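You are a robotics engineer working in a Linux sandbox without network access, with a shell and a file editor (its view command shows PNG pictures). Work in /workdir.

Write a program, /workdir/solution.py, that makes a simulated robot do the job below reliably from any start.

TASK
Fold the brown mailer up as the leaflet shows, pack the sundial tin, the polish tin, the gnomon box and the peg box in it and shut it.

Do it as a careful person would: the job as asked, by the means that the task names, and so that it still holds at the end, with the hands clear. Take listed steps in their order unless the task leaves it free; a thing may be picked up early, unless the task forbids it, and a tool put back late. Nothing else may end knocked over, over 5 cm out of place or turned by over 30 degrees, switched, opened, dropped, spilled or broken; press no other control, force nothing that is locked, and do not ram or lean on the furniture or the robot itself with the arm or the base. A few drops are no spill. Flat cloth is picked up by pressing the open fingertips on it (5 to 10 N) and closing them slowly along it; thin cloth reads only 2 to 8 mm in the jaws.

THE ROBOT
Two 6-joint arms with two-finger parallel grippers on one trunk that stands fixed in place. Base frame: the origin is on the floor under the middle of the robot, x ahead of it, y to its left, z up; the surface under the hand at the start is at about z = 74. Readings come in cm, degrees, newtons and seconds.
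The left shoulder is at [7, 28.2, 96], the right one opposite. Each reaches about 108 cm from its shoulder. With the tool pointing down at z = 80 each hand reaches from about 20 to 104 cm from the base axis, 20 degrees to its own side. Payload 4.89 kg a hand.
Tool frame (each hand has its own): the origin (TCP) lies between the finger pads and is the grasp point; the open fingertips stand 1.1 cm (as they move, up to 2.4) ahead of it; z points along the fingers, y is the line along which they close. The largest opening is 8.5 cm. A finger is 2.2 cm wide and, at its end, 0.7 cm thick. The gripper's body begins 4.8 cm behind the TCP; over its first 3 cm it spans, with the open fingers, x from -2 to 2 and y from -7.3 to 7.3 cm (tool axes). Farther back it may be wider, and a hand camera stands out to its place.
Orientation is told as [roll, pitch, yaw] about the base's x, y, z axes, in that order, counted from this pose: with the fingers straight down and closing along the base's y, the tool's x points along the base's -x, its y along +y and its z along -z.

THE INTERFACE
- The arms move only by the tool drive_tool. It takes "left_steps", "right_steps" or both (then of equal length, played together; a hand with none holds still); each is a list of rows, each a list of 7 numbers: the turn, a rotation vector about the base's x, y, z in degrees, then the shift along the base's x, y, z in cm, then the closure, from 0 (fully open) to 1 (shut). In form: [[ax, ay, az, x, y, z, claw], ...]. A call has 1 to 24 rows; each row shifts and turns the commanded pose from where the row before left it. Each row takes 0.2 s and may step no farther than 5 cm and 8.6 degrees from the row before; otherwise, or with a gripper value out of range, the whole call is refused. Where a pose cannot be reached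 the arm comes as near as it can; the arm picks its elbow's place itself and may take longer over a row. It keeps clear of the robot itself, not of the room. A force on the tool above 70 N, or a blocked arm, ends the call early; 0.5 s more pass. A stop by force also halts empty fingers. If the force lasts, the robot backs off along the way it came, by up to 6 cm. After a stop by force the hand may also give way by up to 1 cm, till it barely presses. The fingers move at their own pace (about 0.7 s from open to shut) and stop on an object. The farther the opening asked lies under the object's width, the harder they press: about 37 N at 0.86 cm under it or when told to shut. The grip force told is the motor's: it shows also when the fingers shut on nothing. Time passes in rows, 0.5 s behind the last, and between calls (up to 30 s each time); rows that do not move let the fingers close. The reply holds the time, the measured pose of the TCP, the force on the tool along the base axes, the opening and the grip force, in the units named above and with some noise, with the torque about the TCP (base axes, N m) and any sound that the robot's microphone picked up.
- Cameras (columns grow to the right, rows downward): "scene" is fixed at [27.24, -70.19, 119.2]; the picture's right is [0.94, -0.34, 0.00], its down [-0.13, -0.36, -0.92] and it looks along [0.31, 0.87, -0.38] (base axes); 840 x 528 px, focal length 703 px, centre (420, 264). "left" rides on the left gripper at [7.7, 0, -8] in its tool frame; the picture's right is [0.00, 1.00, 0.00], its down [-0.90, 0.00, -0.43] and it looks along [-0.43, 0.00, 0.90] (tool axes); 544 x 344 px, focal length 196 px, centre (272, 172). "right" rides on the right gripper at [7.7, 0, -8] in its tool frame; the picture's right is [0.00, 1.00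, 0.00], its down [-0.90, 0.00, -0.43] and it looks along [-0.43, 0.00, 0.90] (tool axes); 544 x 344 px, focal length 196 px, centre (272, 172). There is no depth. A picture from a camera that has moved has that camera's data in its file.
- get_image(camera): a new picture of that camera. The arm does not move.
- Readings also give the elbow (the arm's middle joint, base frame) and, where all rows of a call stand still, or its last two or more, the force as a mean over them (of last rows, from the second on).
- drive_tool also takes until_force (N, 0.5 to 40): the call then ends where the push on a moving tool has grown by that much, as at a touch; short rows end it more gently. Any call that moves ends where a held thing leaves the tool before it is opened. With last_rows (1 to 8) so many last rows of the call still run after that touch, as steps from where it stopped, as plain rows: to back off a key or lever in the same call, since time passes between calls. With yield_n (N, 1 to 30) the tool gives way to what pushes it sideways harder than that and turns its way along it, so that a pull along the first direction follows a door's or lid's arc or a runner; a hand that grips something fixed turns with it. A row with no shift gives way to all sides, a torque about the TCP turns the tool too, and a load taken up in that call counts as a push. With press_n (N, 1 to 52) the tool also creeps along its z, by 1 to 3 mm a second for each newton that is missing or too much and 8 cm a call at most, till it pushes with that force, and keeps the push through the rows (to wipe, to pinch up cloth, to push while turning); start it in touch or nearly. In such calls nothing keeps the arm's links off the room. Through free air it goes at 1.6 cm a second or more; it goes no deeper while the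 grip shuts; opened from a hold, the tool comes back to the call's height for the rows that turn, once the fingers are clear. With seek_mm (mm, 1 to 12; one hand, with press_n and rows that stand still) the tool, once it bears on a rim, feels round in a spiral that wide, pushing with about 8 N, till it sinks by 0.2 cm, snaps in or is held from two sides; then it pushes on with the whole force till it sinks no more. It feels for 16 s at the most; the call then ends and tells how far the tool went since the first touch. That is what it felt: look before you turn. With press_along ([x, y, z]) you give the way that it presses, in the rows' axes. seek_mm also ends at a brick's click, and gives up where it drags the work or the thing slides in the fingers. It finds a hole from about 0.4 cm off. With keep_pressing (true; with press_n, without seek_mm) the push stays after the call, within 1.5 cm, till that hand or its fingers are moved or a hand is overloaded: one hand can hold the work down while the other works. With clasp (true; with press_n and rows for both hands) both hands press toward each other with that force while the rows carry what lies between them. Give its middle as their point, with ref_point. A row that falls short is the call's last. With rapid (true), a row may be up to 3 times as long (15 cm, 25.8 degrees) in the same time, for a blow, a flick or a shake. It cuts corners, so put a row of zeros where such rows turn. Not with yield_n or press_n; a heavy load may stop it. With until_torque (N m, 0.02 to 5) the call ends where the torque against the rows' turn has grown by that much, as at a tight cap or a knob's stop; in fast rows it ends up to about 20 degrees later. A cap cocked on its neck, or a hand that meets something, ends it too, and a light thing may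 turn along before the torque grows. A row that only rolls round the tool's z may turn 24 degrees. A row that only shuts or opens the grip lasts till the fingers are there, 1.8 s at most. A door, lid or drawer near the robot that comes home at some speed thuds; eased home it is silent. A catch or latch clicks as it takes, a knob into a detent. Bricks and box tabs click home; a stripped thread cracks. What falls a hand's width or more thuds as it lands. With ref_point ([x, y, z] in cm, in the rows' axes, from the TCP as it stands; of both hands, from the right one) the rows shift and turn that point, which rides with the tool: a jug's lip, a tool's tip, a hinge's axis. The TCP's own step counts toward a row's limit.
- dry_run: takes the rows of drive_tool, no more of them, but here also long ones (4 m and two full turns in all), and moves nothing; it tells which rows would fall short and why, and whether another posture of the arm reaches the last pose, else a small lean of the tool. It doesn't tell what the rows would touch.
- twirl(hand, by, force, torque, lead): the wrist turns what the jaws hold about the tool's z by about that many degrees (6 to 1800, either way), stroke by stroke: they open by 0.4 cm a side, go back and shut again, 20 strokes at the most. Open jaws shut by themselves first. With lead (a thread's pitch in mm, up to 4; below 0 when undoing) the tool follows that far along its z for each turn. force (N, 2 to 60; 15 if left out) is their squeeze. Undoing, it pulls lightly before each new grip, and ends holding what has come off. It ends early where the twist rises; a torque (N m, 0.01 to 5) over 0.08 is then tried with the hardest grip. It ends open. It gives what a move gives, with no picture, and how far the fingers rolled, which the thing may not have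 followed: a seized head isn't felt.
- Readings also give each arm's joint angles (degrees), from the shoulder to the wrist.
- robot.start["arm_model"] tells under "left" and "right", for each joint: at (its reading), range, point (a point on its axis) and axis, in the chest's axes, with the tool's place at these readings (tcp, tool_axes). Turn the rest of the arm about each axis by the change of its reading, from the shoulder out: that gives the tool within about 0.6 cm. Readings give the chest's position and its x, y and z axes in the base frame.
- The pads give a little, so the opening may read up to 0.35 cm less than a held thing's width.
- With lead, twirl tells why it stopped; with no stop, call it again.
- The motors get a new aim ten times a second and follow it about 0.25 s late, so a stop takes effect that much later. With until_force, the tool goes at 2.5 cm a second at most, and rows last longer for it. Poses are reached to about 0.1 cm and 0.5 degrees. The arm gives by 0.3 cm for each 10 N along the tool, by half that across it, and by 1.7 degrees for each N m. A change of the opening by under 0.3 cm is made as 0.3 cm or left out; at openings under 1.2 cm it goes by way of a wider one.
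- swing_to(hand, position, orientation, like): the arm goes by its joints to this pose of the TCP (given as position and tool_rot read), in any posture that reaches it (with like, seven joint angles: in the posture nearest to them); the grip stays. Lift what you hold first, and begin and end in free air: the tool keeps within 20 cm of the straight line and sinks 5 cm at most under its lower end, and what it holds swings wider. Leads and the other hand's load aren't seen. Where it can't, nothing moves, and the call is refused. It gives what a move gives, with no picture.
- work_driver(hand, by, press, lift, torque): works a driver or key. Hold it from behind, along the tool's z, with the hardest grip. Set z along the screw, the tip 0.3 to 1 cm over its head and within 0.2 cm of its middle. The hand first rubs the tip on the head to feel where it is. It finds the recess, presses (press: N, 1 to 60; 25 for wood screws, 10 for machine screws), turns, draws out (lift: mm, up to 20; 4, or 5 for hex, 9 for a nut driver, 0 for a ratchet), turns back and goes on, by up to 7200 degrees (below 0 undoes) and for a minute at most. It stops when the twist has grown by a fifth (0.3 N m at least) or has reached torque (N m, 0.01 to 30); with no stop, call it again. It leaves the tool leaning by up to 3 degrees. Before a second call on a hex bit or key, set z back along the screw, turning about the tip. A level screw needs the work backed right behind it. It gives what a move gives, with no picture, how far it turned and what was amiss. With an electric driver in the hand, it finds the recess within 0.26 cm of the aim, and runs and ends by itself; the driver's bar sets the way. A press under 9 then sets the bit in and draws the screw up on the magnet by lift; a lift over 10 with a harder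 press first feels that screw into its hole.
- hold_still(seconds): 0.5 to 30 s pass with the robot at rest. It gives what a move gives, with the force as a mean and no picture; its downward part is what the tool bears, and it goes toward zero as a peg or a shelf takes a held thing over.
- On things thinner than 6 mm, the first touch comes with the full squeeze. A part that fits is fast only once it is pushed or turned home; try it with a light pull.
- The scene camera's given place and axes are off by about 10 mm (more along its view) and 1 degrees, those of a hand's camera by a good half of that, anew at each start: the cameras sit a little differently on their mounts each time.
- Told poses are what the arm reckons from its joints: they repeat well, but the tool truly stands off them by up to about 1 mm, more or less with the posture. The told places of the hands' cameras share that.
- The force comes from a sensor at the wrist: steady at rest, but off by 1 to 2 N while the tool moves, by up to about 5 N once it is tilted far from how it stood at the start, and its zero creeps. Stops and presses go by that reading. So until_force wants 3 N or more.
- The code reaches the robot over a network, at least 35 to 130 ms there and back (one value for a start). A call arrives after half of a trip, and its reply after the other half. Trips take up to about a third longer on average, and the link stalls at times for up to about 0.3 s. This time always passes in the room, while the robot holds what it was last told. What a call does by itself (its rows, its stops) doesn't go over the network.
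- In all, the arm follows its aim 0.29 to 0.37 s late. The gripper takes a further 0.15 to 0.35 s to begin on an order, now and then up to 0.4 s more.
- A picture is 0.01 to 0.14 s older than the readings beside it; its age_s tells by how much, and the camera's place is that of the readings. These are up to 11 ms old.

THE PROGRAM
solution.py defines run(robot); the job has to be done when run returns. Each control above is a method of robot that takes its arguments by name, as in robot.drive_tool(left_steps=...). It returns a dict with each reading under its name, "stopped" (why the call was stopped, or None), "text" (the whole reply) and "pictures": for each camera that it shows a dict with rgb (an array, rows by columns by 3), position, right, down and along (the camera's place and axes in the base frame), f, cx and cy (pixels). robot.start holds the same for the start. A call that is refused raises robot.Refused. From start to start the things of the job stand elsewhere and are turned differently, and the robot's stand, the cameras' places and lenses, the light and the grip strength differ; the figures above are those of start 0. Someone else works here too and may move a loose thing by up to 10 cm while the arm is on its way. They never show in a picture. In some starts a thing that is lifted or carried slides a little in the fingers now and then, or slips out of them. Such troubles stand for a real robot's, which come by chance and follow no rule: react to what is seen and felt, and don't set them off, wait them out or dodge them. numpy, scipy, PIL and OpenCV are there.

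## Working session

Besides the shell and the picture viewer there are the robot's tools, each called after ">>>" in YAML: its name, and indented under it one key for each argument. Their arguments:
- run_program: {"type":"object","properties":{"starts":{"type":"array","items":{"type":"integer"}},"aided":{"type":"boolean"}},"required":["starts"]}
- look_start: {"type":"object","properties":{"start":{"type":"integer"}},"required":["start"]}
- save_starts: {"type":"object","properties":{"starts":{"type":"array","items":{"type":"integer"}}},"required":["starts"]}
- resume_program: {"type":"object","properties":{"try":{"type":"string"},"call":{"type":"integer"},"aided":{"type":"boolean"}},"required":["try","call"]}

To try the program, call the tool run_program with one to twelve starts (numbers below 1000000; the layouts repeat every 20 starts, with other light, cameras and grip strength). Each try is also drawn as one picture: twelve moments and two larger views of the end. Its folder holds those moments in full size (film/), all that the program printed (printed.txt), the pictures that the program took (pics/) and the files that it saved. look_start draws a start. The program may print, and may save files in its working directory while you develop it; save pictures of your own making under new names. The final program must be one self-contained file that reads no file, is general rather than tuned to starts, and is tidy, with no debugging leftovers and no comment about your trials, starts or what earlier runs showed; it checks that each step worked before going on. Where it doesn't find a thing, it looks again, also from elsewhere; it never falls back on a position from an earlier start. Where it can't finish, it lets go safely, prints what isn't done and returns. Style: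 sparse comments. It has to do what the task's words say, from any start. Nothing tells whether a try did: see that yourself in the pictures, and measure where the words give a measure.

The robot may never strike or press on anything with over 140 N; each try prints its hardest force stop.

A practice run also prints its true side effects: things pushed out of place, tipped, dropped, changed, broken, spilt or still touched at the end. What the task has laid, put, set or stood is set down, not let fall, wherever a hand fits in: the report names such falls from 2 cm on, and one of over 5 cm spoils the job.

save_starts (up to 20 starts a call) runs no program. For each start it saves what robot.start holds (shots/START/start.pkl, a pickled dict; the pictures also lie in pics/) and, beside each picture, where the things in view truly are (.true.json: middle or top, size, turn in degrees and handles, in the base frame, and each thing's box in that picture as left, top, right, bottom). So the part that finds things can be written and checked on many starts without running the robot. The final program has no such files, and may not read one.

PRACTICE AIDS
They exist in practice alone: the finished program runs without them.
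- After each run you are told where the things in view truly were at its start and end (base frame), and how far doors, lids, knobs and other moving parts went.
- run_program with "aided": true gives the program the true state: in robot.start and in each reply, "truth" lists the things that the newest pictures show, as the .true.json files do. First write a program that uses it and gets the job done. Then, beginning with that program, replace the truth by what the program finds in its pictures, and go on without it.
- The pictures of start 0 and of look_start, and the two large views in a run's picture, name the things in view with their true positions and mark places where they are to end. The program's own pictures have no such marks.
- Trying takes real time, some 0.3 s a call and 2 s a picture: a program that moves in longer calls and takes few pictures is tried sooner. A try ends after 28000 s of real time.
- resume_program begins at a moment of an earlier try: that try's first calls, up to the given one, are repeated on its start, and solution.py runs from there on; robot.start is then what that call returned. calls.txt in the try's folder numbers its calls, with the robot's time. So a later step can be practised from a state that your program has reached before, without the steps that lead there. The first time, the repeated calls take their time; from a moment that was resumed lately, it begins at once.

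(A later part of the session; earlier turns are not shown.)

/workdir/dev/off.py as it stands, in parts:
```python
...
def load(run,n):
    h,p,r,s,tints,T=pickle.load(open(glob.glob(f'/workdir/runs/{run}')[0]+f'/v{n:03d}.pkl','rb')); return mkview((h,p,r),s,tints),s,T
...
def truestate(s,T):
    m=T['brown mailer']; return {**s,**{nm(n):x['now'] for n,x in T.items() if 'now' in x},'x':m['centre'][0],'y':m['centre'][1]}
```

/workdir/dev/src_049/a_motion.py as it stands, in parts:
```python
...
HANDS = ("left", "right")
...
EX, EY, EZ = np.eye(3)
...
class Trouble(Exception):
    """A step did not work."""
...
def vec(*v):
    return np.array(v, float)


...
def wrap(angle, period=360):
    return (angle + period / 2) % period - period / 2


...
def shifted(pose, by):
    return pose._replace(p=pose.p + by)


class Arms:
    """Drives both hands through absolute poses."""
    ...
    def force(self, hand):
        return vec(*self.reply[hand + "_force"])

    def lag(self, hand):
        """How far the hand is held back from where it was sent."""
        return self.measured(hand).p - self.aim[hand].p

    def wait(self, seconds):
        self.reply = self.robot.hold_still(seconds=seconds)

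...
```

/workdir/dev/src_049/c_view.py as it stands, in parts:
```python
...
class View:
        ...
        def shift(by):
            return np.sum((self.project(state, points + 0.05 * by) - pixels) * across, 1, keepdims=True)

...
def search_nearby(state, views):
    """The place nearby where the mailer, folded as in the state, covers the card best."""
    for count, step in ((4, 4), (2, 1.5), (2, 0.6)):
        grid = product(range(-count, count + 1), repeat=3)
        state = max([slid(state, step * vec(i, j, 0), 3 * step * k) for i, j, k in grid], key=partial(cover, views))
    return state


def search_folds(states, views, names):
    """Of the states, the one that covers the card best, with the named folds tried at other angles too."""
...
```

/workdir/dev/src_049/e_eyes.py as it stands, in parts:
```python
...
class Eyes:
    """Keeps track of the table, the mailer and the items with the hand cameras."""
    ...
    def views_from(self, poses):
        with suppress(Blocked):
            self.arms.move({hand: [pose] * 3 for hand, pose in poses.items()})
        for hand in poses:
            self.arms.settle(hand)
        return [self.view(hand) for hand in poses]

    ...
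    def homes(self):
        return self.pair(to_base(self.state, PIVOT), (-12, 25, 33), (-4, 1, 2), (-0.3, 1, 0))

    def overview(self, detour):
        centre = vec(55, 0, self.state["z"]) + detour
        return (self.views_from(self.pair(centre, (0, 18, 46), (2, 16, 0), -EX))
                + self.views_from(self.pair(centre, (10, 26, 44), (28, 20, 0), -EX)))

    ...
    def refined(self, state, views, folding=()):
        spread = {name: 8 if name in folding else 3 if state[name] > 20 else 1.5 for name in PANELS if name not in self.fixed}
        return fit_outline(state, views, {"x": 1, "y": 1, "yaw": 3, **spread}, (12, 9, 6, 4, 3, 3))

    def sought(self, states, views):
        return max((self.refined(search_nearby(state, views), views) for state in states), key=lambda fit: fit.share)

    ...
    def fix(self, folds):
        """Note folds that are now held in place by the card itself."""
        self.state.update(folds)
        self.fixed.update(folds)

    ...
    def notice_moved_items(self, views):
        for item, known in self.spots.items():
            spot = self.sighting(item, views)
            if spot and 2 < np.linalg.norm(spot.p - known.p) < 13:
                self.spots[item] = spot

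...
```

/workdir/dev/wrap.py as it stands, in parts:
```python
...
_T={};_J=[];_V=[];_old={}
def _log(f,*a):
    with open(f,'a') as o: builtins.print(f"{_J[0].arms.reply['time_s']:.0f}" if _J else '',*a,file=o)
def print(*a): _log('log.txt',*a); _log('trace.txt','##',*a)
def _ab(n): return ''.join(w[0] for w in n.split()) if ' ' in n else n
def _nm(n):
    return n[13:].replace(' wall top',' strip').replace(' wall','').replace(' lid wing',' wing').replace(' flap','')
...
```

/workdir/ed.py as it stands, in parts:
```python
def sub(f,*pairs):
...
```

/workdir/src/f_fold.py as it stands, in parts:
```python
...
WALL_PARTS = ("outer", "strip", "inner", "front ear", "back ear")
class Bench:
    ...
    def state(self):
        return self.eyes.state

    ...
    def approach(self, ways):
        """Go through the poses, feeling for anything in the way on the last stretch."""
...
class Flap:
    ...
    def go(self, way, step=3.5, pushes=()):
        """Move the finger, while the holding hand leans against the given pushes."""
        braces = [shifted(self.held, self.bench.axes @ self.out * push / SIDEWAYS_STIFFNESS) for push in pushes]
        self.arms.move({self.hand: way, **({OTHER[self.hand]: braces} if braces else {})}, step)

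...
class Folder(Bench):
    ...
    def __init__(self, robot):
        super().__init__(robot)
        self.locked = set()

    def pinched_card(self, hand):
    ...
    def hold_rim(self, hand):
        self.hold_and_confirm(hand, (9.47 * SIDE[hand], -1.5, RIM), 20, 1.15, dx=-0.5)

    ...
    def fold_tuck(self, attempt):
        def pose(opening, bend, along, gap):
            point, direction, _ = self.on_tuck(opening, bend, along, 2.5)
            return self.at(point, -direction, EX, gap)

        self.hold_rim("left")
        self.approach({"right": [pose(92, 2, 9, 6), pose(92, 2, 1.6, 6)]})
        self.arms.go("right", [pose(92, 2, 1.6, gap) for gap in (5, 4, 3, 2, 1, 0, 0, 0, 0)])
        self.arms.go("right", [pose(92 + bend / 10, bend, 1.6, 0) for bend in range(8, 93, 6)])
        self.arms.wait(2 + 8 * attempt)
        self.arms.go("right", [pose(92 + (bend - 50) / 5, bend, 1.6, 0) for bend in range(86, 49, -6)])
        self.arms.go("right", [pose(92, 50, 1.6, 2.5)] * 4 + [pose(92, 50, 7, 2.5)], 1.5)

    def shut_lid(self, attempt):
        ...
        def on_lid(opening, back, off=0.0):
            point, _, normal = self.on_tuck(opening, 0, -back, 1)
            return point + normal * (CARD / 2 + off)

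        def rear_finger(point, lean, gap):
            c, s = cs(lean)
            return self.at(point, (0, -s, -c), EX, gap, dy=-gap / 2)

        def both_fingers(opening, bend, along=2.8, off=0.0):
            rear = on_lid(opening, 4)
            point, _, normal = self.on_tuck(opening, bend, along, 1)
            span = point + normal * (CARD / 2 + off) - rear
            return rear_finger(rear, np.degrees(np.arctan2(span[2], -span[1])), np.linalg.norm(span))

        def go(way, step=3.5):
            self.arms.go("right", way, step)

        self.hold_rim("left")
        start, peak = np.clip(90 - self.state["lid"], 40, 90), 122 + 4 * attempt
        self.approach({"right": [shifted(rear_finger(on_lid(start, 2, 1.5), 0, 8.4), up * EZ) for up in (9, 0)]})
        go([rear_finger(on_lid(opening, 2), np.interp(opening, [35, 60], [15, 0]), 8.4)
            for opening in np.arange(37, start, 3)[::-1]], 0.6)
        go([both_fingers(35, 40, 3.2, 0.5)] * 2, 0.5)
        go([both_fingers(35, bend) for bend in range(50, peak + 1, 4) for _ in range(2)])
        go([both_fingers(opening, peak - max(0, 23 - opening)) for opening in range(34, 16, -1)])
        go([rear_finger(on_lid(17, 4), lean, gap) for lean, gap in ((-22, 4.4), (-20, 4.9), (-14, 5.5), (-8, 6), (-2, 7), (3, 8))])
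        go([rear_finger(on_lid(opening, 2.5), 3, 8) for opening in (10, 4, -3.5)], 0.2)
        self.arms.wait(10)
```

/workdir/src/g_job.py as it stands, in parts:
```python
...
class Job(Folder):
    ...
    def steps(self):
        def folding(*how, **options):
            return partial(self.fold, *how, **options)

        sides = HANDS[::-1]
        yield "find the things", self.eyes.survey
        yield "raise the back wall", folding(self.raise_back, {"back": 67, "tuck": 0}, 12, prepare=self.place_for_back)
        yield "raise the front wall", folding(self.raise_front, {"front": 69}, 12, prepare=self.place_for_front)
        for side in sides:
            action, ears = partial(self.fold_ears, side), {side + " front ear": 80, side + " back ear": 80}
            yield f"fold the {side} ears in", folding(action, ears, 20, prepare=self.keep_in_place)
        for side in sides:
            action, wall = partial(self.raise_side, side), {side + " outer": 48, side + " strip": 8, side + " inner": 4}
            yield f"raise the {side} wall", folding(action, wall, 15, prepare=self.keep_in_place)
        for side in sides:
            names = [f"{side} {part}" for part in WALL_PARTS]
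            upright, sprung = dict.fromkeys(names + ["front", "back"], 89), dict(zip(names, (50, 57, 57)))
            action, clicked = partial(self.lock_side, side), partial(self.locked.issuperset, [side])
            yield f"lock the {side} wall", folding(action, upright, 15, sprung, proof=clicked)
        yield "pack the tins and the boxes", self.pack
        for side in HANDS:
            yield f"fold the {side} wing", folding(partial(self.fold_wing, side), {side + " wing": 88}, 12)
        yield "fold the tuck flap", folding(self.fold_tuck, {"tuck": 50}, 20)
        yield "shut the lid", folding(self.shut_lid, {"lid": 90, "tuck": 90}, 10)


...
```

```bash
cd /workdir; for r in 050_start47 050_start45 049_start29; do echo == $r; grep "STEP 13" -A22 runs/$r/trace.txt | grep -v sight | cut -c1-200; done; grep -h "^58[5-9]\|^59[0-3]" runs/050_start49/calls.txt; ls runs/050_start49 | grep -v "^v" ; ls runs/050_start49/pics | tail -20
```

```text
== 050_start47
1512 ## STEP 13 c650 shut the lid
1516 c651 approach |l[-9.9  -1.47  9.78] F[0 1 1] g4.0 
1518 c652 approach |l[-9.9  -1.46  6.53] F[0 1 1] g4.0 
1520 c653 hold |l[-9.85 -1.44  5.85] F[-1 -1 25] g4.12 G4 
1523 c655 approach |r[ 1.04  3.32 24.53] F[0 0 0] g8.5 
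1527 c656 approach |r[ 1.02  3.36 15.55] F[0 0 0] g8.5 
1532 c657 shut_lid |r[ 1.02 -5.61 12.96] F[0 2 2] g8.5 lid=49 
1534 c658 shut_lid |r[ 1.   -3.42 11.73] F[0 0 2] g7.16 lid=51 tuck=49 
1540 c659 shut_lid |r[ 1.01 -2.69 10.42] F[-1 -2  2] g4.97 lid=54 tuck=89 
1544 c660 shut_lid |r[ 1.03 -2.09 10.25] F[ 0 -4  2] g3.72 G2 tuck=115 
1550 c661 shut_lid |r[ 1.   -3.11  7.52] F[ 0 -3  1] g4.08 G3 lid=70 
1552 c662 shut_lid |r[ 0.95 -5.15  8.73] F[-1  2  1] g8.09 lid=68 tuck=103 
1557 c663 shut_lid |r[ 0.9  -7.09  5.91] F[0 0 3] g8.09 lid=91 tuck=88 
1569 c665 back_off |l[-10.93  -1.51   7.42] F[0 1 0] g4.0 |r[ 0.91 -6.84  8.65] F[ 0  0 -1] g8.03 stopped in row 4 (left hand): the held thing left the tool; the comman
1571 c666 back_off |l[-12.69  -1.5   22.92] F[0 1 0] g4.0 |r[ 1.01 -6.55 23.78] F[ 0 -1 -1] g8.03 
1573 c667 views_from |l[-16.94  -1.47  26.01] F[0 1 0] g8.5 |r[14.44 -5.86 26.03] F[0 0 0] g8.5 
1573 ##   look c669 [0.85, 0.88] (60.9,-0.4,-82.3) err(0.02,-0.07,-0.3) lid91/91 tuck86/88 lw98/93 ls90/93 li90/86 rw86/90 rs90/94 ri90/86
1573 ## END ('sun', array([4.84, 2.76, 1.15])) ('pol', array([ 5.39, -2.16,  1.15])) ('gno', array([-5.33,  0.71,  1.05])) ('peg', array([-1.74, -1.09,  1.05]))
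== 050_start45
1178 ## STEP 13 c524 shut the lid
1181 c525 approach |l[-9.82 -1.45  9.84] F[ 1  1 -1] g4.05 
1183 c526 approach |l[-9.84 -1.42  6.57] F[2 0 0] g4.05 
1187 c527 hold |l[-9.86 -1.38  5.8 ] F[ 0 -2 24] g4.08 G4 
1189 c529 approach |r[ 0.97  3.39 24.43] F[1 0 0] g8.5 
1193 c530 approach |r[ 0.99  3.37 15.45] F[0 0 0] g8.5 
1198 c531 shut_lid |r[ 0.98 -5.48 12.93] F[0 2 3] g8.5 lid=49 rw=88 
1200 c532 shut_lid |r[ 1.04 -3.35 11.66] F[-1  1  3] g7.17 lid=52 tuck=47 
1207 c533 shut_lid |r[ 0.99 -2.6  10.41] F[ 1 -3  2] g5.04 lid=54 tuck=88 
1210 c534 shut_lid |r[ 0.99 -2.2  10.29] F[ 0 -2  1] g4.11 G4 tuck=106 stopped in row 10 (right hand): the held thing left the tool; the comm
1211 c535 shut_lid |l[-9.91 -1.34  5.8 ] F[ 1 -3 26] g4.08 G5 |r[ 0.98 -1.99 10.12] F[-1 -4  3] g3.75 G3 tuck=116 
1216 c536 shut_lid |r[ 0.97 -3.01  7.39] F[ 1 -3  1] g3.99 G2 lid=72 tuck=112 
1218 c537 shut_lid |r[ 0.95 -5.14  8.52] F[1 3 2] g8.13 G2 tuck=102 
1224 c538 shut_lid |r[ 0.88 -6.94  5.92] F[0 2 7] g8.16 G2 lid=91 tuck=88 
1235 c540 back_off |l[-10.88  -1.47   7.36] F[ 1 -1  0] g3.93 |r[ 0.92 -6.79  8.47] F[0 0 0] g8.07 stopped in row 4 (left hand): the held thing left the tool; the comman
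1238 c541 back_off |l[-12.67  -1.55  22.93] F[1 0 0] g3.93 |r[ 1.01 -6.58 23.8 ] F[0 0 0] g8.07 
1240 c542 views_from |l[-16.07  -3.37  26.04] F[ 1 -1 -1] g8.5 |r[15.61 -4.24 26.02] F[ 1 -1 -1] g8.5 
1240 ##   look c544 [0.85, 0.94] (53.7,0.8,-88.5) err(-0.07,-0.05,-0.5) lid94/91 tuck84/88 rw94/89
1240 ## END ('sun', array([4.73, 2.65, 1.17])) ('pol', array([ 5.3 , -2.07,  1.17])) ('gno', array([-5.63,  0.72,  1.07])) ('peg', array([-0.17, -0.82,  1.07]))
== 049_start29
1247 ## STEP 13 c560 shut the lid
1250 c561 approach |l[-9.96 -1.56  9.75] F[1 0 1] g4.04 
1252 c562 approach |l[-9.95 -1.49  6.51] F[1 0 1] g4.04 
1255 c563 hold |l[-9.91 -1.48  5.65] F[ 0 -2 24] g5.12 G10 
1258 c565 approach |r[ 1.    3.18 24.51] F[0 0 0] g8.5 
1262 c566 approach |r[ 1.01  3.15 15.53] F[0 0 0] g8.5 
1266 c567 shut_lid |r[ 1.03 -5.65 12.87] F[0 1 2] g8.5 lid=50 
1269 c568 shut_lid |r[ 1.03 -3.39 11.66] F[0 1 2] g7.16 lid=52 
1274 c569 shut_lid |r[ 1.01 -2.66 10.34] F[ 2 -3  2] g5.0 G3 tuck=88 lid=54 
1278 c570 shut_lid |r[ 0.99 -2.04 10.14] F[ 2 -4  4] g3.69 G4 tuck=116 
1282 c571 shut_lid |r[ 0.97 -3.05  7.51] F[ 0 -2  4] g4.04 G4 tuck=110 lid=72 
1284 c572 shut_lid |r[ 0.94 -5.16  8.64] F[1 2 1] g8.08 tuck=102 
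1289 c573 shut_lid |r[ 0.92 -7.07  5.89] F[1 0 4] g8.04 tuck=88 lid=91 
1300 c575 back_off |l[-10.76  -1.56   7.05] F[1 0 1] g3.92 |r[ 0.98 -6.87  8.27] F[0 0 0] g8.04 stopped in row 4 (left hand): the held thing left the tool; the comman
1302 c576 back_off |l[-12.67  -1.57  22.94] F[1 0 1] g3.92 |r[ 1.05 -6.59 23.79] F[0 0 0] g8.04 
1304 c577 views_from |l[-16.14  -3.22  26.03] F[1 1 1] g8.5 |r[15.45 -4.37 26.  ] F[1 0 0] g8.5 
1304 ##   look c579 [0.81, 0.87] (43.7,0.7,-88.1) err(-0.07,-0.05,-0.1) lid86/91 tuck90/88
1304 ## END ('sun', array([4.84, 2.71, 1.11])) ('pol', array([ 5.38, -2.11,  1.11])) ('gno', array([-5.43,  0.65,  1.01])) ('peg', array([-0.27, -0.62,  1.01]))
585 1253.0 s get_image
586 1255.1 s drive_tool
587 1259.4 s drive_tool
588 1265.5 s drive_tool
589 1266.4 s drive_tool
590 1269.2 s drive_tool
591 1272.3 s drive_tool
592 1278.4 s drive_tool
593 1279.5 s drive_tool
calls.txt
film
film.png
log.txt
pics
printed.txt
solution.py
step1.pkl
step10.pkl
step11.pkl
step12.pkl
step13.pkl
step2.pkl
step3.pkl
step4.pkl
step5.pkl
step6.pkl
step7.pkl
step8.pkl
step9.pkl
trace.txt
608_right.json
608_right.png
612_right.json
612_right.png
623_left.json
623_left.png
624_right.json
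624_right.png
628_right.json
628_right.png
639_left.json
639_left.png
640_right.json
640_right.png
645_right.json
645_right.png
660_left.json
660_left.png
661_right.json
661_right.png
```

```bash
cd /workdir && cat ed.py && python3 - <<'E'
from ed import sub
sub('e','''    def sought(self, states, views):...@    def fix(self''','''    def relocate(self, states, views):
        fit = max((self.refined(search_nearby(state, views), views) for state in states), key=lambda one: one.share)
        if fit.share > 0.5:
            self.state.update({key: fit.state[key] for key in ("x", "y", "yaw")})

    def look(self, *outcomes):
        """Measure the mailer anew; the outcomes are folds that it may have taken on, likeliest first."""
        outcomes = [{name: outcome[name] for name in outcome if name not in self.fixed} for outcome in outcomes] + [{}]

        def states():
            return [{**self.state, **outcome} for outcome in outcomes]

        def measure():
            return self.refined(search_folds(states(), views, outcomes[0]), views, outcomes[0])

        for detour in self.DETOURS:
            views = self.views_from(self.homes())
            fit = measure()
            if fit.share < 0.78:
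                self.relocate(states(), views)
                fit = max(fit, measure(), key=lambda one: one.share)
            if fit.share >= 0.7:
                self.state = fit.state
                return self.notice_moved_items(views)
            self.relocate(states(), self.overview(detour))
        raise Trouble("the mailer can't be made out")

''')
E
sed -n 58,100p src/e_eyes.py
cat > dev/q.py <<'E'
exec(open('/workdir/dev/off.py').read())
def offline_look(run,ns,outcomes,fixed=(),shift=(0,0,0)):
    vs=[load(run,n) for n in ns]; s,T=vs[0][1:]; t=truestate(s,T)
    e=Eyes(None); e.state={**s,'x':s['x']+shift[0],'y':s['y']+shift[1],'yaw':s['yaw']+shift[2]}; e.fixed.update(fixed)
    e.views_from=lambda p:[v[0] for v in vs]; e.overview=lambda d:[v[0] for v in vs]
    t0=time.time()
    try: e.look(*outcomes)
    except Trouble as x: return str(x)
    return [round(e.state[k]-t[k],2) for k in 'xy'],{k:(round(e.state[k]),round(t[k])) for k in outcomes[0]},round(time.time()-t0,1)
_fit=fit_outline
def fit_outline(*a,**k):
    f=_fit(*a,**k); print(round(f.share,2),end=' '); return f
FX=['front','back']+[f'{h} {p}' for h in HANDS for p in WALL_PARTS]
if __name__=='__main__':
  for sh in [(0,0,0),(7,0,0),(12,3,10),(7,-8,-15),(7,8,20),(5,2,0),(9,-1,5)]:
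    print(sh,offline_look('050_start49',(600,601),[{'lid':90,'tuck':90}],FX,sh))
    print(sh,offline_look('050_start49',(600,601),[{'lid':90,'tuck':90},{'lid':52,'tuck':50}],FX,sh))
E
python3 dev/q.py; grep -h "look c" runs/049*/log.txt runs/050*/log.txt | sed 's/.*\[\(.*\)\].*/\1/' | awk -F, '{print $NF}' | sort -n | awk '{a[NR]=$1} END{print NR, a[1],a[2],a[3],a[5],a[10],a[20],a[40],a[int(NR/2)]}'
```

```text
def sub(f,*pairs):
    p='/workdir/src/'+[x for x in __import__('os').listdir('/workdir/src') if x.startswith(f+'_')][0] if len(f)==1 else f
    s=open(p).read()
    for a,b in zip(pairs[::2],pairs[1::2]):
        if '...@' in a:
            x,y=a.split('...@'); assert s.count(x)==1,(x,s.count(x)); i=s.index(x); j=s.index(y,i+len(x)) if y else len(s); s=s[:i]+b+s[j:]
        else:
            assert s.count(a)==1,(a,s.count(a)); s=s.replace(a,b)
    open(p,'w').write(s)
                    + self.views_from(self.pair(centre, (-2, 19, 21), (-2, 14, 0), (-0.3, 1, 0)))
                    + self.views_from(self.homes()))
            fit = fit_outline(self.state, wide + near, {**spread, "z": 1}, (16, 12, 9, 6, 4, 3, 3))
            if fit.share > 0.75:
                self.state, self.table = fit.state, Table(wide, fit.state)
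                self.find_items(ITEMS, wide + near)
                self.table.discount(self.spots)
                return
        raise Trouble("the flat mailer was not found")

    def refined(self, state, views, folding=()):
        spread = {name: 8 if name in folding else 3 if state[name] > 20 else 1.5 for name in PANELS if name not in self.fixed}
        return fit_outline(state, views, {"x": 1, "y": 1, "yaw": 3, **spread}, (12, 9, 6, 4, 3, 3))

    def relocate(self, states, views):
        fit = max((self.refined(search_nearby(state, views), views) for state in states), key=lambda one: one.share)
        if fit.share > 0.5:
            self.state.update({key: fit.state[key] for key in ("x", "y", "yaw")})

    def look(self, *outcomes):
        """Measure the mailer anew; the outcomes are folds that it may have taken on, likeliest first."""
        outcomes = [{name: outcome[name] for name in outcome if name not in self.fixed} for outcome in outcomes] + [{}]

        def states():
            return [{**self.state, **outcome} for outcome in outcomes]

        def measure():
            return self.refined(search_folds(states(), views, outcomes[0]), views, outcomes[0])

        for detour in self.DETOURS:
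            views = self.views_from(self.homes())
            fit = measure()
            if fit.share < 0.78:
                self.relocate(states(), views)
                fit = max(fit, measure(), key=lambda one: one.share)
            if fit.share >= 0.7:
                self.state = fit.state
                return self.notice_moved_items(views)
            self.relocate(states(), self.overview(detour))
        raise Trouble("the mailer can't be made out")

    def fix(self, folds):
        """Note folds that are now held in place by the card itself."""
0.11 0.72 0.61 0.87 (0, 0, 0) ([np.float64(-0.08), np.float64(0.03)], {'lid': (54, 50), 'tuck': (30, 30)}, 3.4)
0.08 0.72 0.85 0.61 0.86 (0, 0, 0) ([np.float64(-0.08), np.float64(0.04)], {'lid': (54, 50), 'tuck': (30, 30)}, 5.0)
0.88 (7, 0, 0) ([np.float64(-0.08), np.float64(0.04)], {'lid': (54, 50), 'tuck': (30, 30)}, 0.2)
0.88 (7, 0, 0) ([np.float64(-0.08), np.float64(0.04)], {'lid': (54, 50), 'tuck': (30, 30)}, 0.3)
0.87 (12, 3, 10) ([np.float64(-0.07), np.float64(0.05)], {'lid': (54, 50), 'tuck': (28, 30)}, 0.2)
0.87 (12, 3, 10) ([np.float64(-0.07), np.float64(0.05)], {'lid': (54, 50), 'tuck': (28, 30)}, 0.3)
0.4 0.74 0.18 0.87 (7, -8, -15) ([np.float64(-0.08), np.float64(0.03)], {'lid': (54, 50), 'tuck': (30, 30)}, 3.4)
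0.4 0.74 0.85 0.18 0.86 (7, -8, -15) ([np.float64(-0.08), np.float64(0.04)], {'lid': (54, 50), 'tuck': (30, 30)}, 5.1)
0.21 0.72 0.15 0.87 (7, 8, 20) ([np.float64(-0.08), np.float64(0.03)], {'lid': (54, 50), 'tuck': (30, 30)}, 3.4)
0.21 0.72 0.85 0.15 0.86 (7, 8, 20) ([np.float64(-0.08), np.float64(0.04)], {'lid': (54, 50), 'tuck': (30, 30)}, 5.0)
0.87 (5, 2, 0) ([np.float64(-0.08), np.float64(0.04)], {'lid': (53, 50), 'tuck': (37, 30)}, 0.2)
0.87 (5, 2, 0) ([np.float64(-0.08), np.float64(0.04)], {'lid': (53, 50), 'tuck': (37, 30)}, 0.3)
0.87 (9, -1, 5) ([np.float64(-0.08), np.float64(0.04)], {'lid': (54, 50), 'tuck': (28, 30)}, 0.2)
0.87 (9, -1, 5) ([np.float64(-0.08), np.float64(0.04)], {'lid': (54, 50), 'tuck': (29, 30)}, 0.3)
461 0.61 0.78 0.79 0.79 0.8 0.81 0.82 0.88
```

```bash
cd /workdir && python3 - <<'E'
from ed import sub
sub('f','''        self.hold_rim("left")
        start, peak = ...@        go([both_fingers(opening, peak - max''','''        def lowering(opening, off=0.0):
            lean = np.interp(opening, [35, 60], [15 + 0.7 * (40 - slack), 0])
            return rear_finger(on_lid(opening, 2, off), lean, 8.4)

        self.lid_down = False
        self.hold_rim("left")
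        start, peak = np.clip(90 - self.state["lid"], 40, 90), 122 + 4 * attempt
        slack = np.clip(self.state["tuck"] - 10, 15, 40)
        self.approach({"right": [shifted(lowering(start, 1.5), up * EZ) for up in (9, 0)]})
        go([lowering(opening) for opening in np.arange(37, start, 3)[::-1]], 0.6)
        go([both_fingers(35, slack, 3.2, 0.5)] * 2, 0.5)
        go([both_fingers(35, bend) for bend in np.arange(peak, slack + 9, -4)[::-1].repeat(2)])
''',
'''        go([rear_finger(on_lid(17, 4), lean, gap) for lean, gap in ((-22, 4.4), (-20, 4.9), (-14, 5.5), (-8, 6), (-2, 7), (3, 8))])
''','''        go([rear_finger(on_lid(17, 4), lean, gap)
            for lean, gap in ((-22, 4.4), (-20, 4.9), (-14, 5.5), (-8, 6), (-2, 7), (3, 8))])
''',
'''        self.arms.wait(10)
''','''        self.arms.wait(10)
        self.lid_down = self.arms.lag("right")[2] < 0.7
''',
'''        self.locked = set()
''','''        self.locked, self.lid_down = set(), False
''')
sub('g','''        yield "shut the lid", folding(self.shut_lid, {"lid": 90, "tuck": 90}, 10)
''','''        shut, ajar = {"lid": 90, "tuck": 90}, {"lid": 52, "tuck": 50}
        yield "shut the lid", folding(self.shut_lid, shut, 10, ajar, proof=lambda: self.lid_down)
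''')
sub('dev/wrap.py',"""        snd=[l""","""        m=_T.get('brown mailer')
        if m and np.linalg.norm(vec(*m['centre'][:2],m['yaw']/5)-_old.get('mp',0))>0.4: _old['mp']=vec(*m['centre'][:2],m['yaw']/5); A['M']=(*m['centre'][:2],m['yaw'])
        snd=[l""")
E
grep -h "shut_lid" runs/049*/trace.txt runs/050*/trace.txt runs/047*/trace.txt| grep "lid=9" | cut -c1-100; ./B 99 050_start49 13
```

```text
1246 c568 shut_lid |r[ 1.   -6.9   5.91] F[1 1 6] g8.15 G2 lid=91 tuck=88 
1235 c541 shut_lid |r[ 0.93 -7.02  5.96] F[ 1 -1  4] g8.06 lid=91 tuck=88 
1234 c533 shut_lid |r[ 1.03 -6.94  5.92] F[1 0 6] g8.14 tuck=88 lid=91 
1289 c573 shut_lid |r[ 0.92 -7.07  5.89] F[1 0 4] g8.04 tuck=88 lid=91 
1279 c547 shut_lid |r[ 0.96 -6.98  5.91] F[ 0 -1  4] g8.04 lid=91 tuck=88 lw=89 
1323 c574 shut_lid |r[ 0.91 -6.93  5.87] F[2 0 6] g8.04 G2 tuck=88 lid=91 
1153 c502 shut_lid |r[ 1.19 -7.04  6.02] F[0 0 4] g8.07 lid=91 tuck=88 
1178 c544 shut_lid |r[ 1.02 -7.02  5.88] F[0 0 4] g8.05 tuck=88 lid=91 
1141 c508 shut_lid |r[ 1.03 -7.03  5.94] F[0 1 5] g8.07 lid=91 tuck=88 
1120 c494 shut_lid |r[ 0.98 -6.96  5.99] F[0 0 5] g8.12 G2 lid=91 tuck=88 
1343 c608 shut_lid |r[ 0.94 -6.9   5.83] F[0 1 6] g8.16 G2 tuck=88 lid=91 
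1300 c590 shut_lid |r[ 0.98 -6.91  5.92] F[0 1 4] g8.13 G2 tuck=88 lid=91 
1216 c565 shut_lid |r[ 1.03 -7.    5.99] F[0 0 4] g8.17 tuck=88 lid=91 
1224 c538 shut_lid |r[ 0.88 -6.94  5.92] F[0 2 7] g8.16 G2 lid=91 tuck=88 
1285 c576 shut_lid |r[ 0.91 -6.89  5.94] F[0 0 5] g8.12 tuck=88 lid=91 
1557 c663 shut_lid |r[ 0.9  -7.09  5.91] F[0 0 3] g8.09 lid=91 tuck=88 
1148 c519 shut_lid |r[ 0.97 -6.97  5.95] F[1 0 4] g8.16 lw=89 lid=91 tuck=88 
1215 c530 shut_lid |r[ 0.95 -6.98  6.15] F[0 0 4] g8.04 tuck=89 lid=90 
1208 c509 shut_lid |r[ 0.97 -7.    6.07] F[0 0 2] g8.05 front=89 lid=90 tuck=89 
1213 c529 shut_lid |r[ 1.06 -6.98  6.19] F[ 0 -1  5] g8.12 tuck=90 lid=90 
resume at call 581
```

>>> resume_program:
  try: "050_start49"
  call: 581
  aided: true

```text
start 49: the program ran to its end; ended at 1359 s after 40 calls; force stops 0; side effects: order dial was dropped, not set down; order pegs was dropped, not set down; sundial tin was let fall 7 cm into its place; peg box was let fall 5 cm into its place; picture: runs/051_start49/film.png
truly, at the start (base frame, cm): brown mailer middle [43.9, -4.1, 74.1], turned -57.0 degrees; sundial tin middle [54.9, -26.5, 74.9], turned 105.0 degrees; brown mailer inside top [44.2, -3.9, 74.3], turned -57.0 degrees; polish tin middle [33.9, -24.0, 74.9], turned -24.0 degrees; gnomon box middle [69.6, 26.7, 74.8], turned -68.0 degrees; peg box middle [47.1, 28.6, 74.8], turned -80.0 degrees; brown mailer left lid wing middle [52.8, 14.1, 74.1], turned to 0.0 degrees (shut 90.0, open 0.0); brown mailer left back ear middle [44.7, 10.3, 74.1], turned to 0.0 degrees (shut 90.0, open 0.0); brown mailer lid middle [58.4, 5.4, 74.1], turned to -0.0 degrees (shut 90.0, open 0.0); brown mailer tuck flap middle [65.3, 10.0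, 74.1], turned to -0.0 degrees (shut 90.0, open 0.0); brown mailer back wall middle [51.2, 0.7, 74.1], turned to -0.0 degrees (shut 90.0, open 0.0); brown mailer right inner wall middle [54.1, -19.7, 74.1], turned to 0.0 degrees (shut 90.0, open 0.0); brown mailer left wall top middle [35.3, 8.8, 74.1], turned to 0.0 degrees (shut 90.0, open 0.0); brown mailer left outer wall middle [37.1, 6.1, 74.1], turned to -0.0 degrees (shut 90.0, open 0.0); brown mailer left inner wall middle [33.6, 11.4, 74.1], turned to 0.0 degrees (shut 90.0, open 0.0); brown mailer right wall top middle [52.4, -17.1, 74.1], turned to 0.0 degrees (shut 90.0, open 0.0)
truly, at the end (base frame, cm): brown mailer right wall top middle [43.0, -10.0, 79.9], turned to 90.8 degrees (shut 90.0, open 0.0); brown mailer left wall top middle [43.9, 8.0, 79.9], turned to 93.4 degrees (shut 90.0, open 0.0); brown mailer left lid wing middle [43.9, 7.2, 77.6], turned to 88.9 degrees (shut 90.0, open 0.0); brown mailer right lid wing middle [43.0, -9.3, 77.6], turned to 88.9 degrees (shut 90.0, open 0.0); brown mailer right outer wall middle [43.0, -10.4, 77.1], turned to 89.5 degrees (shut 90.0, open 0.0); brown mailer left outer wall middle [43.9, 8.3, 77.1], turned to 89.5 degrees (shut 90.0, open 0.0); brown mailer right inner wall middle [43.0, -9.7, 77.1], turned to 88.5 degrees (shut 90.0, open 0.0); brown mailer left inner wall middle [43.9, 7.6, 77.1], turned to 85.9 degrees (shut 90.0, open 0.0); brown mailer lid middle [43.5, -1.0, 79.7], turned to 91.3 degrees (shut 90.0, open 0.0); brown mailer front wall middle [37.5, -0.7, 77.0], turned to 89.5 degrees (shut 90.0, open 0.0)
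truly, parts that move: brown mailer left lid wing turns from 90 (shut) to 0 (open) degrees: 0 at the start, -2.1 to 152.4 on the way, 88.9 at the end; brown mailer left back ear turns from 90 (shut) to 0 (open) degrees: 0 at the start, 0 to 143.4 on the way, 89.5 at the end; brown mailer lid turns from 90 (shut) to 0 (open) degrees: -0 at the start, -6.6 to 91.3 on the way, 91.3 at the end; brown mailer tuck flap turns from 90 (shut) to 0 (open) degrees: -0 at the start, -38.8 to 133.1 on the way, 88.2 at the end; brown mailer back wall turns from 90 (shut) to 0 (open) degrees: -0 at the start, -0 to 124.5 on the way, 91.1 at the end; brown mailer right inner wall turns from 90 (shut) to 0 (open) degrees: 0 at the start, 0 to 110.6 on the way, 88.5 at the end; brown mailer left wall top turns from 90 (shut) to 0 (open) degrees: 0 at the start, 0 to 99.7 on the way, 93.4 at the end; brown mailer left outer wall turns from 90 (shut) to 0 (open) degrees: -0 at the start, -0 to 90.4 on the way, 89.5 at the end
```

```bash
cd /workdir && ./G '051*' trace | grep -v sight | cut -c1-190
```

```text
== 051_start49
1245 ## STEP 13 c581 shut the lid
1247 c582 approach |l[-9.96 -1.54 9.78] F[0 -1 0] g4.06 lw=85 rw=87 tuck=49 rs=91 ls=93 rfe=90 ro=90 lo=90 lfe=90 li=86 lbe=90 front=90 back=89 M=(44.3, -0.6, -88.0) 
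1249 c583 approach |l[-9.96 -1.46 6.53] F[0 -1 1] g4.06 
1252 c584 hold |l[-9.87 -1.44 5.77] F[-1 -5 24] g4.13 G5 
1254 c586 approach |r[0.96 3.3 24.4] F[0 0 0] g8.5 
1258 c587 approach |r[0.94 3.35 15.42] F[0 0 0] g8.5 
1264 c588 shut_lid |r[0.93 -5.62 12.9] F[0 0 3] g8.5 lw=88 lid=46 M=(43.3, -1.0, -93.0) stopped in row 21 (left hand): the held thing left the tool; the comma
1265 c589 shut_lid |l[-9.83 -1.72 5.67] F[-2 -8 28] g4.21 G7 |r[0.98 -5.6 12.9] F[0 0 3] g8.5 
1267 c590 shut_lid |r[0.96 -3.42 11.68] F[0 -1 4] g7.18 tuck=54 
1272 c591 shut_lid |r[0.99 -2.77 10.36] F[2 -5 4] g5.03 G4 tuck=109 lid=54 
1276 c592 shut_lid |r[0.96 -1.97 10.17] F[-1 0 1] g3.82 G3 tuck=133 lid=49 stopped in row 14 (right hand): the held thing left the tool; the comm
1277 c593 shut_lid |l[-9.83 -1.7 5.69] F[-2 -7 27] g4.25 G8 |r[0.96 -1.98 10.15] F[-1 -2 3] g3.82 
1282 c594 shut_lid |r[0.88 -2.96 7.54] F[-3 1 3] g3.86 G4 lid=68 
1284 c595 shut_lid |r[0.94 -5.06 8.56] F[-1 2 2] g8.07 tuck=76 
1289 c596 shut_lid |r[0.95 -6.67 6.42] F[1 5 13] g8.31 G7 tuck=55 lid=86 
1300 c598 back_off |l[-10.57 -1.55 6.53] F[0 -1 0] g3.98 |r[0.97 -6.88 7.77] F[0 0 1] g8.03 rw=89 tuck=60 lid=78 stopped in row 3 (left hand): the held thing left the tool; the comman
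1303 c599 back_off |l[-12.71 -1.5 22.95] F[-1 0 1] g3.98 |r[1.01 -6.6 23.81] F[0 0 0] g8.03 lid=54 
1305 c600 views_from |l[-16.24 -2.91 26.08] F[0 0 0] g8.46 |r[15.42 -4.56 26.] F[-2 -1 1] g8.5 ri=88 
1305 ## look c602 [0.89, 0.86] (43.3,-0.9,-92.9) err(-0.09,0.06,0.1) front90/91 back89 lid58/54 tuck57/60 lfe90/90 lbe90 lw88/88 lo90/90 ls90/93 li90/86 rfe90/90 rbe90 rw90/88 ro90/90 rs90/9
1308 c603 approach |l[-9.97 -1.47 9.81] F[0 -1 1] g4.02 back=91 
1310 c604 approach |l[-9.95 -1.47 6.52] F[0 -1 1] g4.02 
1312 c605 hold |l[-9.94 -1.38 5.78] F[0 -4 24] g4.17 G5 
1314 c607 approach |r[1.03 -4.41 23.31] F[0 -1 1] g8.5 
1318 c608 approach |r[1.03 -4.36 14.26] F[0 0 1] g8.5 
1320 c609 shut_lid |r[1.01 -5.59 12.82] F[0 0 1] g8.5 
1322 c610 shut_lid |r[1.03 -3.34 11.68] F[0 -1 1] g7.14 
1327 c611 shut_lid |r[1.04 -2.54 10.37] F[0 -1 1] g4.99 tuck=89 lid=56 
1331 c612 shut_lid |r[1.01 -1.9 10.1] F[0 -3 1] g3.51 tuck=120 
1336 c613 shut_lid |r[1.05 -2.82 7.49] F[0 0 0] g3.82 G2 tuck=116 lid=72 
1338 c614 shut_lid |r[1.03 -5.07 8.62] F[1 1 2] g8.11 tuck=102 
1343 c615 shut_lid |r[1.01 -6.98 5.94] F[0 0 5] g8.11 tuck=88 lid=91 
1355 c617 back_off |l[-10.81 -1.47 7.16] F[-1 -1 1] g4.02 |r[1.07 -6.81 8.27] F[-1 0 0] g8.07 stopped in row 4 (left hand): the held thing left the tool; the comman
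1357 c618 back_off |l[-12.73 -1.54 22.94] F[-1 -1 0] g4.02 |r[1. -6.61 23.81] F[0 0 0] g8.07 
1359 c619 views_from |l[-15.31 -4.55 25.99] F[0 0 1] g8.5 |r[16.25 -2.94 26.06] F[-1 0 1] g8.5 
1359 ## look c621 [0.83, 0.95] (43.4,-1.0,-92.7) err(-0.02,0.05,0.3) lid92/91 tuck85/88 ls90/93 li90/86
1359 ## END (sun, ([4.93, 2.56, 1.2])) (pol, ([5.46, -2.23, 1.2])) (gno, ([-5.29, 0.77, 1.1])) (peg, ([-0.61, -0.81, 1.1]))
```

```bash
cd /workdir && cat > dev/extra.py <<'E'

_go=Arms.go
def _slow(s,hand,way,step=3.5,**o):
    if isinstance(way,list) and step==0.6 and len(way)>8:
        for p in way:
            _go(s,hand,p,step,**o); _log('trace.txt','   L',s.force('left')@_J[0].axes,_T['brown mailer'].get('tilt'),_T['brown mailer']['centre'],{_ab(_nm(n)):x['now'] for n,x in _T.items() if 'wing' in n or n.endswith('lid') or 'back wall' in n})
        raise KeyError('stop')
    return _go(s,hand,way,step,**o)
Arms.go=_slow
E
./B 99 050_start49 13; grep -h "STEP 1[0-2]" -A16 runs/050_start49/trace.txt | grep "lw=\|rw=\|STEP" | cut -c1-150; for f in runs/04[79]*/trace.txt runs/050*/trace.txt; do echo $(basename $(dirname $f)) $(sed -n '/STEP 10/,/STEP 13/p' $f | grep -o "[lr]w=[0-9]*" | tr '\n' ' '); done
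```

```text
resume at call 581
1144 ## STEP 10 c535 fold the left wing
1165 c542 sweep_in |l[-5.42  4.06  9.97] F[-2 -2  1] g0.0 G22 lw=152 
1171 c544 sweep_in |l[-10.44   3.12   9.95] F[ 0 -1  0] g0.0 G23 lw=85 
1178 ## STEP 11 c550 fold the right wing
1198 c557 sweep_in |r[5.36 4.12 9.92] F[ 0 -2  3] g0.0 G25 rw=154 
1203 c559 sweep_in |r[10.35  3.16  9.88] F[-2 -1  4] g0.0 G25 rw=87 
1210 ## STEP 12 c565 fold the tuck flap
047_start1 lw=159 lw=89 rw=155 rw=87
047_start10 lw=157 lw=88 rw=154 rw=86
047_start11 lw=155 lw=87 rw=154 rw=86
047_start14 lw=155 lw=87 rw=154 rw=87
047_start15 lw=159 lw=90 rw=150 rw=84
047_start3 lw=157 lw=88 rw=154 rw=87
047_start7 lw=158 lw=89 rw=156 rw=87
047_start8
049_start22 lw=158 lw=89 rw=154 rw=87
049_start24 lw=153 lw=86 rw=155 rw=87
049_start28 lw=157 lw=88 rw=155 rw=87
049_start29 lw=158 lw=89 rw=156 rw=88
049_start32 lw=155 lw=87 rw=154 rw=87
049_start33 lw=157 lw=88 rw=154 rw=86
049_start36 lw=158 lw=89 rw=157 rw=88
049_start37 lw=159 lw=89 rw=155 rw=87
049_start38 lw=156 lw=88 rw=153 rw=85
049_start39 lw=155 lw=86 rw=155 rw=87
050_start40 lw=156 lw=87 rw=153 rw=86
050_start41 lw=160 lw=90 rw=156 rw=87
050_start43 lw=156 lw=88 rw=153 rw=86
050_start45 lw=157 lw=89 rw=152 rw=86
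050_start46 lw=156 lw=88 rw=154 rw=86
050_start47 lw=158 lw=93 rw=155 rw=87 rw=153 rw=90
050_start49 lw=152 lw=85 rw=154 rw=87
050_start52 lw=156 lw=87 rw=156 rw=88
```

>>> resume_program:
  try: "050_start49"
  call: 581
  aided: true

```text
start 49: the program ran to its end; ended at 1276 s after 24 calls; force stops 0; side effects: order box lid is still touched; order box left side is still touched; order box left roll is still touched; order dial was dropped, not set down; order pegs was dropped, not set down; sundial tin was let fall 7 cm into its place; picture: runs/052_start49/film.png
truly, at the start (base frame, cm): brown mailer middle [43.9, -4.1, 74.1], turned -57.0 degrees; sundial tin middle [54.9, -26.5, 74.9], turned 105.0 degrees; brown mailer inside top [44.2, -3.9, 74.3], turned -57.0 degrees; polish tin middle [33.9, -24.0, 74.9], turned -24.0 degrees; gnomon box middle [69.6, 26.7, 74.8], turned -68.0 degrees; peg box middle [47.1, 28.6, 74.8], turned -80.0 degrees; brown mailer left lid wing middle [52.8, 14.1, 74.1], turned to 0.0 degrees (shut 90.0, open 0.0); brown mailer left back ear middle [44.7, 10.3, 74.1], turned to 0.0 degrees (shut 90.0, open 0.0); brown mailer lid middle [58.4, 5.4, 74.1], turned to -0.0 degrees (shut 90.0, open 0.0); brown mailer tuck flap middle [65.3, 10.0, 74.1], turned to -0.0 degrees (shut 90.0, open 0.0); brown mailer back wall middle [51.2, 0.7, 74.1], turned to -0.0 degrees (shut 90.0, open 0.0); brown mailer right inner wall middle [54.1, -19.7, 74.1], turned to 0.0 degrees (shut 90.0, open 0.0); brown mailer left wall top middle [35.3, 8.8, 74.1], turned to 0.0 degrees (shut 90.0, open 0.0); brown mailer left outer wall middle [37.1, 6.1, 74.1], turned to -0.0 degrees (shut 90.0, open 0.0); brown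 mailer left inner wall middle [33.6, 11.4, 74.1], turned to 0.0 degrees (shut 90.0, open 0.0); brown mailer right wall top middle [52.4, -17.1, 74.1], turned to 0.0 degrees (shut 90.0, open 0.0)
truly, at the end (base frame, cm): brown mailer middle [44.2, -0.7, 74.1], turned -88.0 degrees; sundial tin middle [46.8, -5.5, 75.2], turned 105.0 degrees; brown mailer inside top [44.6, -0.7, 74.3], turned -88.0 degrees; polish tin middle [42.0, -6.1, 75.2], turned -26.0 degrees; gnomon box middle [44.7, 4.7, 75.1], turned -2.0 degrees; peg box middle [43.3, -0.1, 75.1], turned -2.0 degrees; brown mailer tuck flap middle [38.6, -0.9, 86.9], turned to 49.0 degrees (shut 90.0, open 0.0); brown mailer left lid wing middle [43.8, 7.5, 82.1], turned to 88.4 degrees (shut 90.0, open 0.0); brown mailer left wall top middle [43.9, 8.2, 79.9], turned to 94.3 degrees (shut 90.0, open 0.0); brown mailer left outer wall middle [43.9, 8.6, 77.1], turned to 90.2 degrees (shut 90.0, open 0.0); brown mailer lid middle [45.5, -0.7, 83.6], turned to 48.9 degrees (shut 90.0, open 0.0); brown mailer right lid wing middle [44.3, -9.0, 82.1], turned to 87.8 degrees (shut 90.0, open 0.0); brown mailer front wall middle [38.3, -0.9, 77.0], turned to 89.7 degrees (shut 90.0, open 0.0); brown mailer right wall top middle [44.5, -9.7, 79.9], turned to 90.8 degrees (shut 90.0, open 0.0); brown mailer back wall middle [50.0, -0.5, 77.1], turned to 91.3 degrees (shut 90.0, open 0.0); brown mailer right inner wall middle [44.4, -9.3, 77.1], turned to 88.5 degrees (shut 90.0, open 0.0)
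truly, parts that move: brown mailer left lid wing turns from 90 (shut) to 0 (open) degrees: 0 at the start, 0 to 88.4 on the way, 88.4 at the end; brown mailer left back ear turns from 90 (shut) to 0 (open) degrees: 0 at the start, 0 to 0 on the way, 0 at the end; brown mailer lid turns from 90 (shut) to 0 (open) degrees: -0 at the start, -0.8 to 48.9 on the way, 48.9 at the end; brown mailer tuck flap turns from 90 (shut) to 0 (open) degrees: -0 at the start, -0 to 49.1 on the way, 49 at the end; brown mailer back wall turns from 90 (shut) to 0 (open) degrees: -0 at the start, -0 to 91.3 on the way, 91.3 at the end; brown mailer right inner wall turns from 90 (shut) to 0 (open) degrees: 0 at the start, 0 to 88.5 on the way, 88.5 at the end; brown mailer left wall top turns from 90 (shut) to 0 (open) degrees: 0 at the start, 0 to 94.3 on the way, 94.3 at the end; brown mailer left outer wall turns from 90 (shut) to 0 (open) degrees: -0 at the start, -0 to 90.3 on the way, 90.2 at the end
```

```bash
cd /workdir && ./G '052*' trace | grep -v sight | cut -c1-150 | head -60
```

```text
== 052_start49
1245 ## STEP 13 c581 shut the lid
1247 c582 approach |l[-9.98 -1.56 9.78] F[0 -1 0] g4.06 lw=85 rw=87 tuck=49 rs=91 ls=93 ro=90 lo=90 ri=88 li=86 front=90 back=89 M=(44.3, -0.6, -88.0)
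1249 c583 approach |l[-9.97 -1.48 6.54] F[0 -1 1] g4.06 
1252 c584 _slow |l[-9.88 -1.45 5.76] F[-1 -5 24] g4.13 G5 
1254 c586 approach |r[0.9 3.39 24.42] F[0 0 0] g8.5 
1258 c587 approach |r[0.93 3.4 15.47] F[0 0 0] g8.5 
1260 c588 _slow |r[0.94 1.55 15.42] F[0 1 0] g8.5 lid=2 
1260 L [-1.02 -4.35 24.1] 0 [44.3, -0.6, 74.1] {lw: 84.9, rw: 86.9, lid: 1.6, back: 90.0}
1261 c589 _slow |r[0.97 1.08 15.46] F[-1 1 0] g8.5 back=91 
1261 L [-0.9 -4.06 24.7] 0 [44.3, -0.6, 74.1] {lw: 84.9, rw: 86.9, lid: 3.5, back: 90.6}
1262 c590 _slow |r[0.92 0.62 15.39] F[0 2 0] g8.5 lid=5 
1262 L [-0.8 -4.07 24.3] 0 [44.3, -0.6, 74.1] {lw: 84.9, rw: 86.9, lid: 5.3, back: 91.2}
1263 c591 _slow |r[0.92 0.11 15.3] F[-1 2 0] g8.5 lid=8 
1263 L [-0.82 -4.46 24.8] 0 [44.3, -0.6, 74.1] {lw: 84.9, rw: 86.9, lid: 8.1, back: 91.3}
1264 c592 _slow |r[0.93 -0.34 15.2] F[-1 2 0] g8.5 lid=11 
1264 L [-1.11 -4.25 24.5] 0 [44.3, -0.6, 74.1] {lw: 84.9, rw: 86.9, lid: 10.7, back: 91.3}
1264 c593 _slow |r[0.95 -0.84 15.13] F[-1 2 0] g8.5 lid=14 
1264 L [-0.71 -4.17 24.6] 0 [44.3, -0.6, 74.1] {lw: 84.9, rw: 86.9, lid: 13.6, back: 91.3}
1266 c594 _slow |r[0.95 -1.28 14.99] F[0 2 2] g8.5 lid=16 
1266 L [-0.51 -4.28 24.6] 0 [44.3, -0.6, 74.1] {lw: 84.9, rw: 86.9, lid: 16.5, back: 91.3}
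1266 c595 _slow |r[0.93 -1.81 14.8] F[0 2 2] g8.5 lid=20 
1266 L [-0.71 -4.17 24.5] 0 [44.3, -0.6, 74.1] {lw: 84.9, rw: 86.9, lid: 19.8, back: 91.3}
1267 c596 _slow |r[0.93 -2.21 14.65] F[0 2 2] g8.5 lid=22 
1267 L [-0.6 -4.08 24.4] 0 [44.3, -0.6, 74.1] {lw: 84.9, rw: 86.9, lid: 22.3, back: 91.3}
1268 c597 _slow |r[0.94 -2.67 14.41] F[1 2 2] g8.5 lid=25 
1268 L [-0.8 -3.97 24.3] 0 [44.3, -0.6, 74.1] {lw: 84.9, rw: 86.9, lid: 25.4, back: 91.3}
1269 c598 _slow |r[0.92 -3.11 14.29] F[-1 2 2] g8.5 lid=28 
1269 L [-0.61 -4.17 24.6] 0 [44.3, -0.6, 74.1] {lw: 84.9, rw: 86.9, lid: 28.3, back: 91.3}
1270 c599 _slow |r[0.96 -3.52 14.15] F[-1 1 3] g8.5 lid=31 
1270 L [-0.59 -3.78 24.2] 0 [44.3, -0.6, 74.1] {lw: 84.9, rw: 86.9, lid: 31.3, back: 91.3}
1271 c600 _slow |r[0.93 -3.79 14.1] F[-1 6 3] g8.5 lid=33 
1271 L [-1.43 -2.63 24.4] 0 [44.3, -0.7, 74.1] {lw: 85.2, rw: 86.9, lid: 32.9, back: 91.3}
1272 c601 _slow |r[0.93 -4.35 13.73] F[1 1 3] g8.5 lw=87 lid=37 
1272 L [-1.57 -3.33 24.5] 0 [44.2, -0.7, 74.1] {lw: 87.3, rw: 86.9, lid: 37.2, back: 91.3}
1273 c602 _slow |r[0.95 -4.64 13.59] F[-2 2 1] g8.5 lid=40 
1273 L [-1.38 -3.54 24.2] 0 [44.2, -0.7, 74.1] {lw: 87.6, rw: 86.9, lid: 39.9, back: 91.3}
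1274 c603 _slow |r[0.94 -4.99 13.41] F[0 1 3] g8.5 lid=43 
1274 L [-1.66 -3.22 23.9] 0 [44.2, -0.7, 74.1] {lw: 88.1, rw: 87.3, lid: 42.8, back: 91.3}
1275 c604 _slow |r[0.89 -5.31 13.15] F[-1 0 4] g8.5 lid=46 
1275 L [-1.67 -3.32 24.6] 0 [44.2, -0.7, 74.1] {lw: 88.4, rw: 87.7, lid: 46.1, back: 91.3}
1276 c605 _slow |r[0.89 -5.52 12.92] F[-1 1 3] g8.5 lid=49 
1276 L [-1.89 -3.71 24.1] 0 [44.2, -0.7, 74.1] {lw: 88.4, rw: 87.8, lid: 48.9, back: 91.3}
1276 ## FAILED Traceback (most recent call last):
 File "solution.py", line 1586, in run
 try: step()
 ~~~~^^
 File "solution.py", line 1463, in fold
 action(attempt)
 ~~~~~~^^^^^^^^^
 File "solution.py", line 1121, in shut_lid
 go([lowering(opening) for opening in np.arange(37, start, 3)[::-1]], 0.6)
 ~~^^^^^^^^^^^^^^^^^^^^^^^^^^^^^^^^^^^^^^^^^^^^^^^^^^^^^^^^^^^^^^^^^^^^^^^
 File "solution.py", line 1110, in go
 self.arms.go("right", way, step)
 ~~~~~~~~~~~~^^^^^^^^^^^^^^^^^^^^
 File "solution.py", line 1599, in _slow
 raise KeyError(stop)
KeyError: stop
```

```bash
cd /workdir && rm dev/extra.py && python3 - <<'E'
from ed import sub
sub('f','(-22, 163, 70), pointing, 2 + 8 * attempt)','(-22, 163, 70), pointing, 7 + 5 * attempt)')
E
./B 99 050_start49 10
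```

```text
resume at call 535
```

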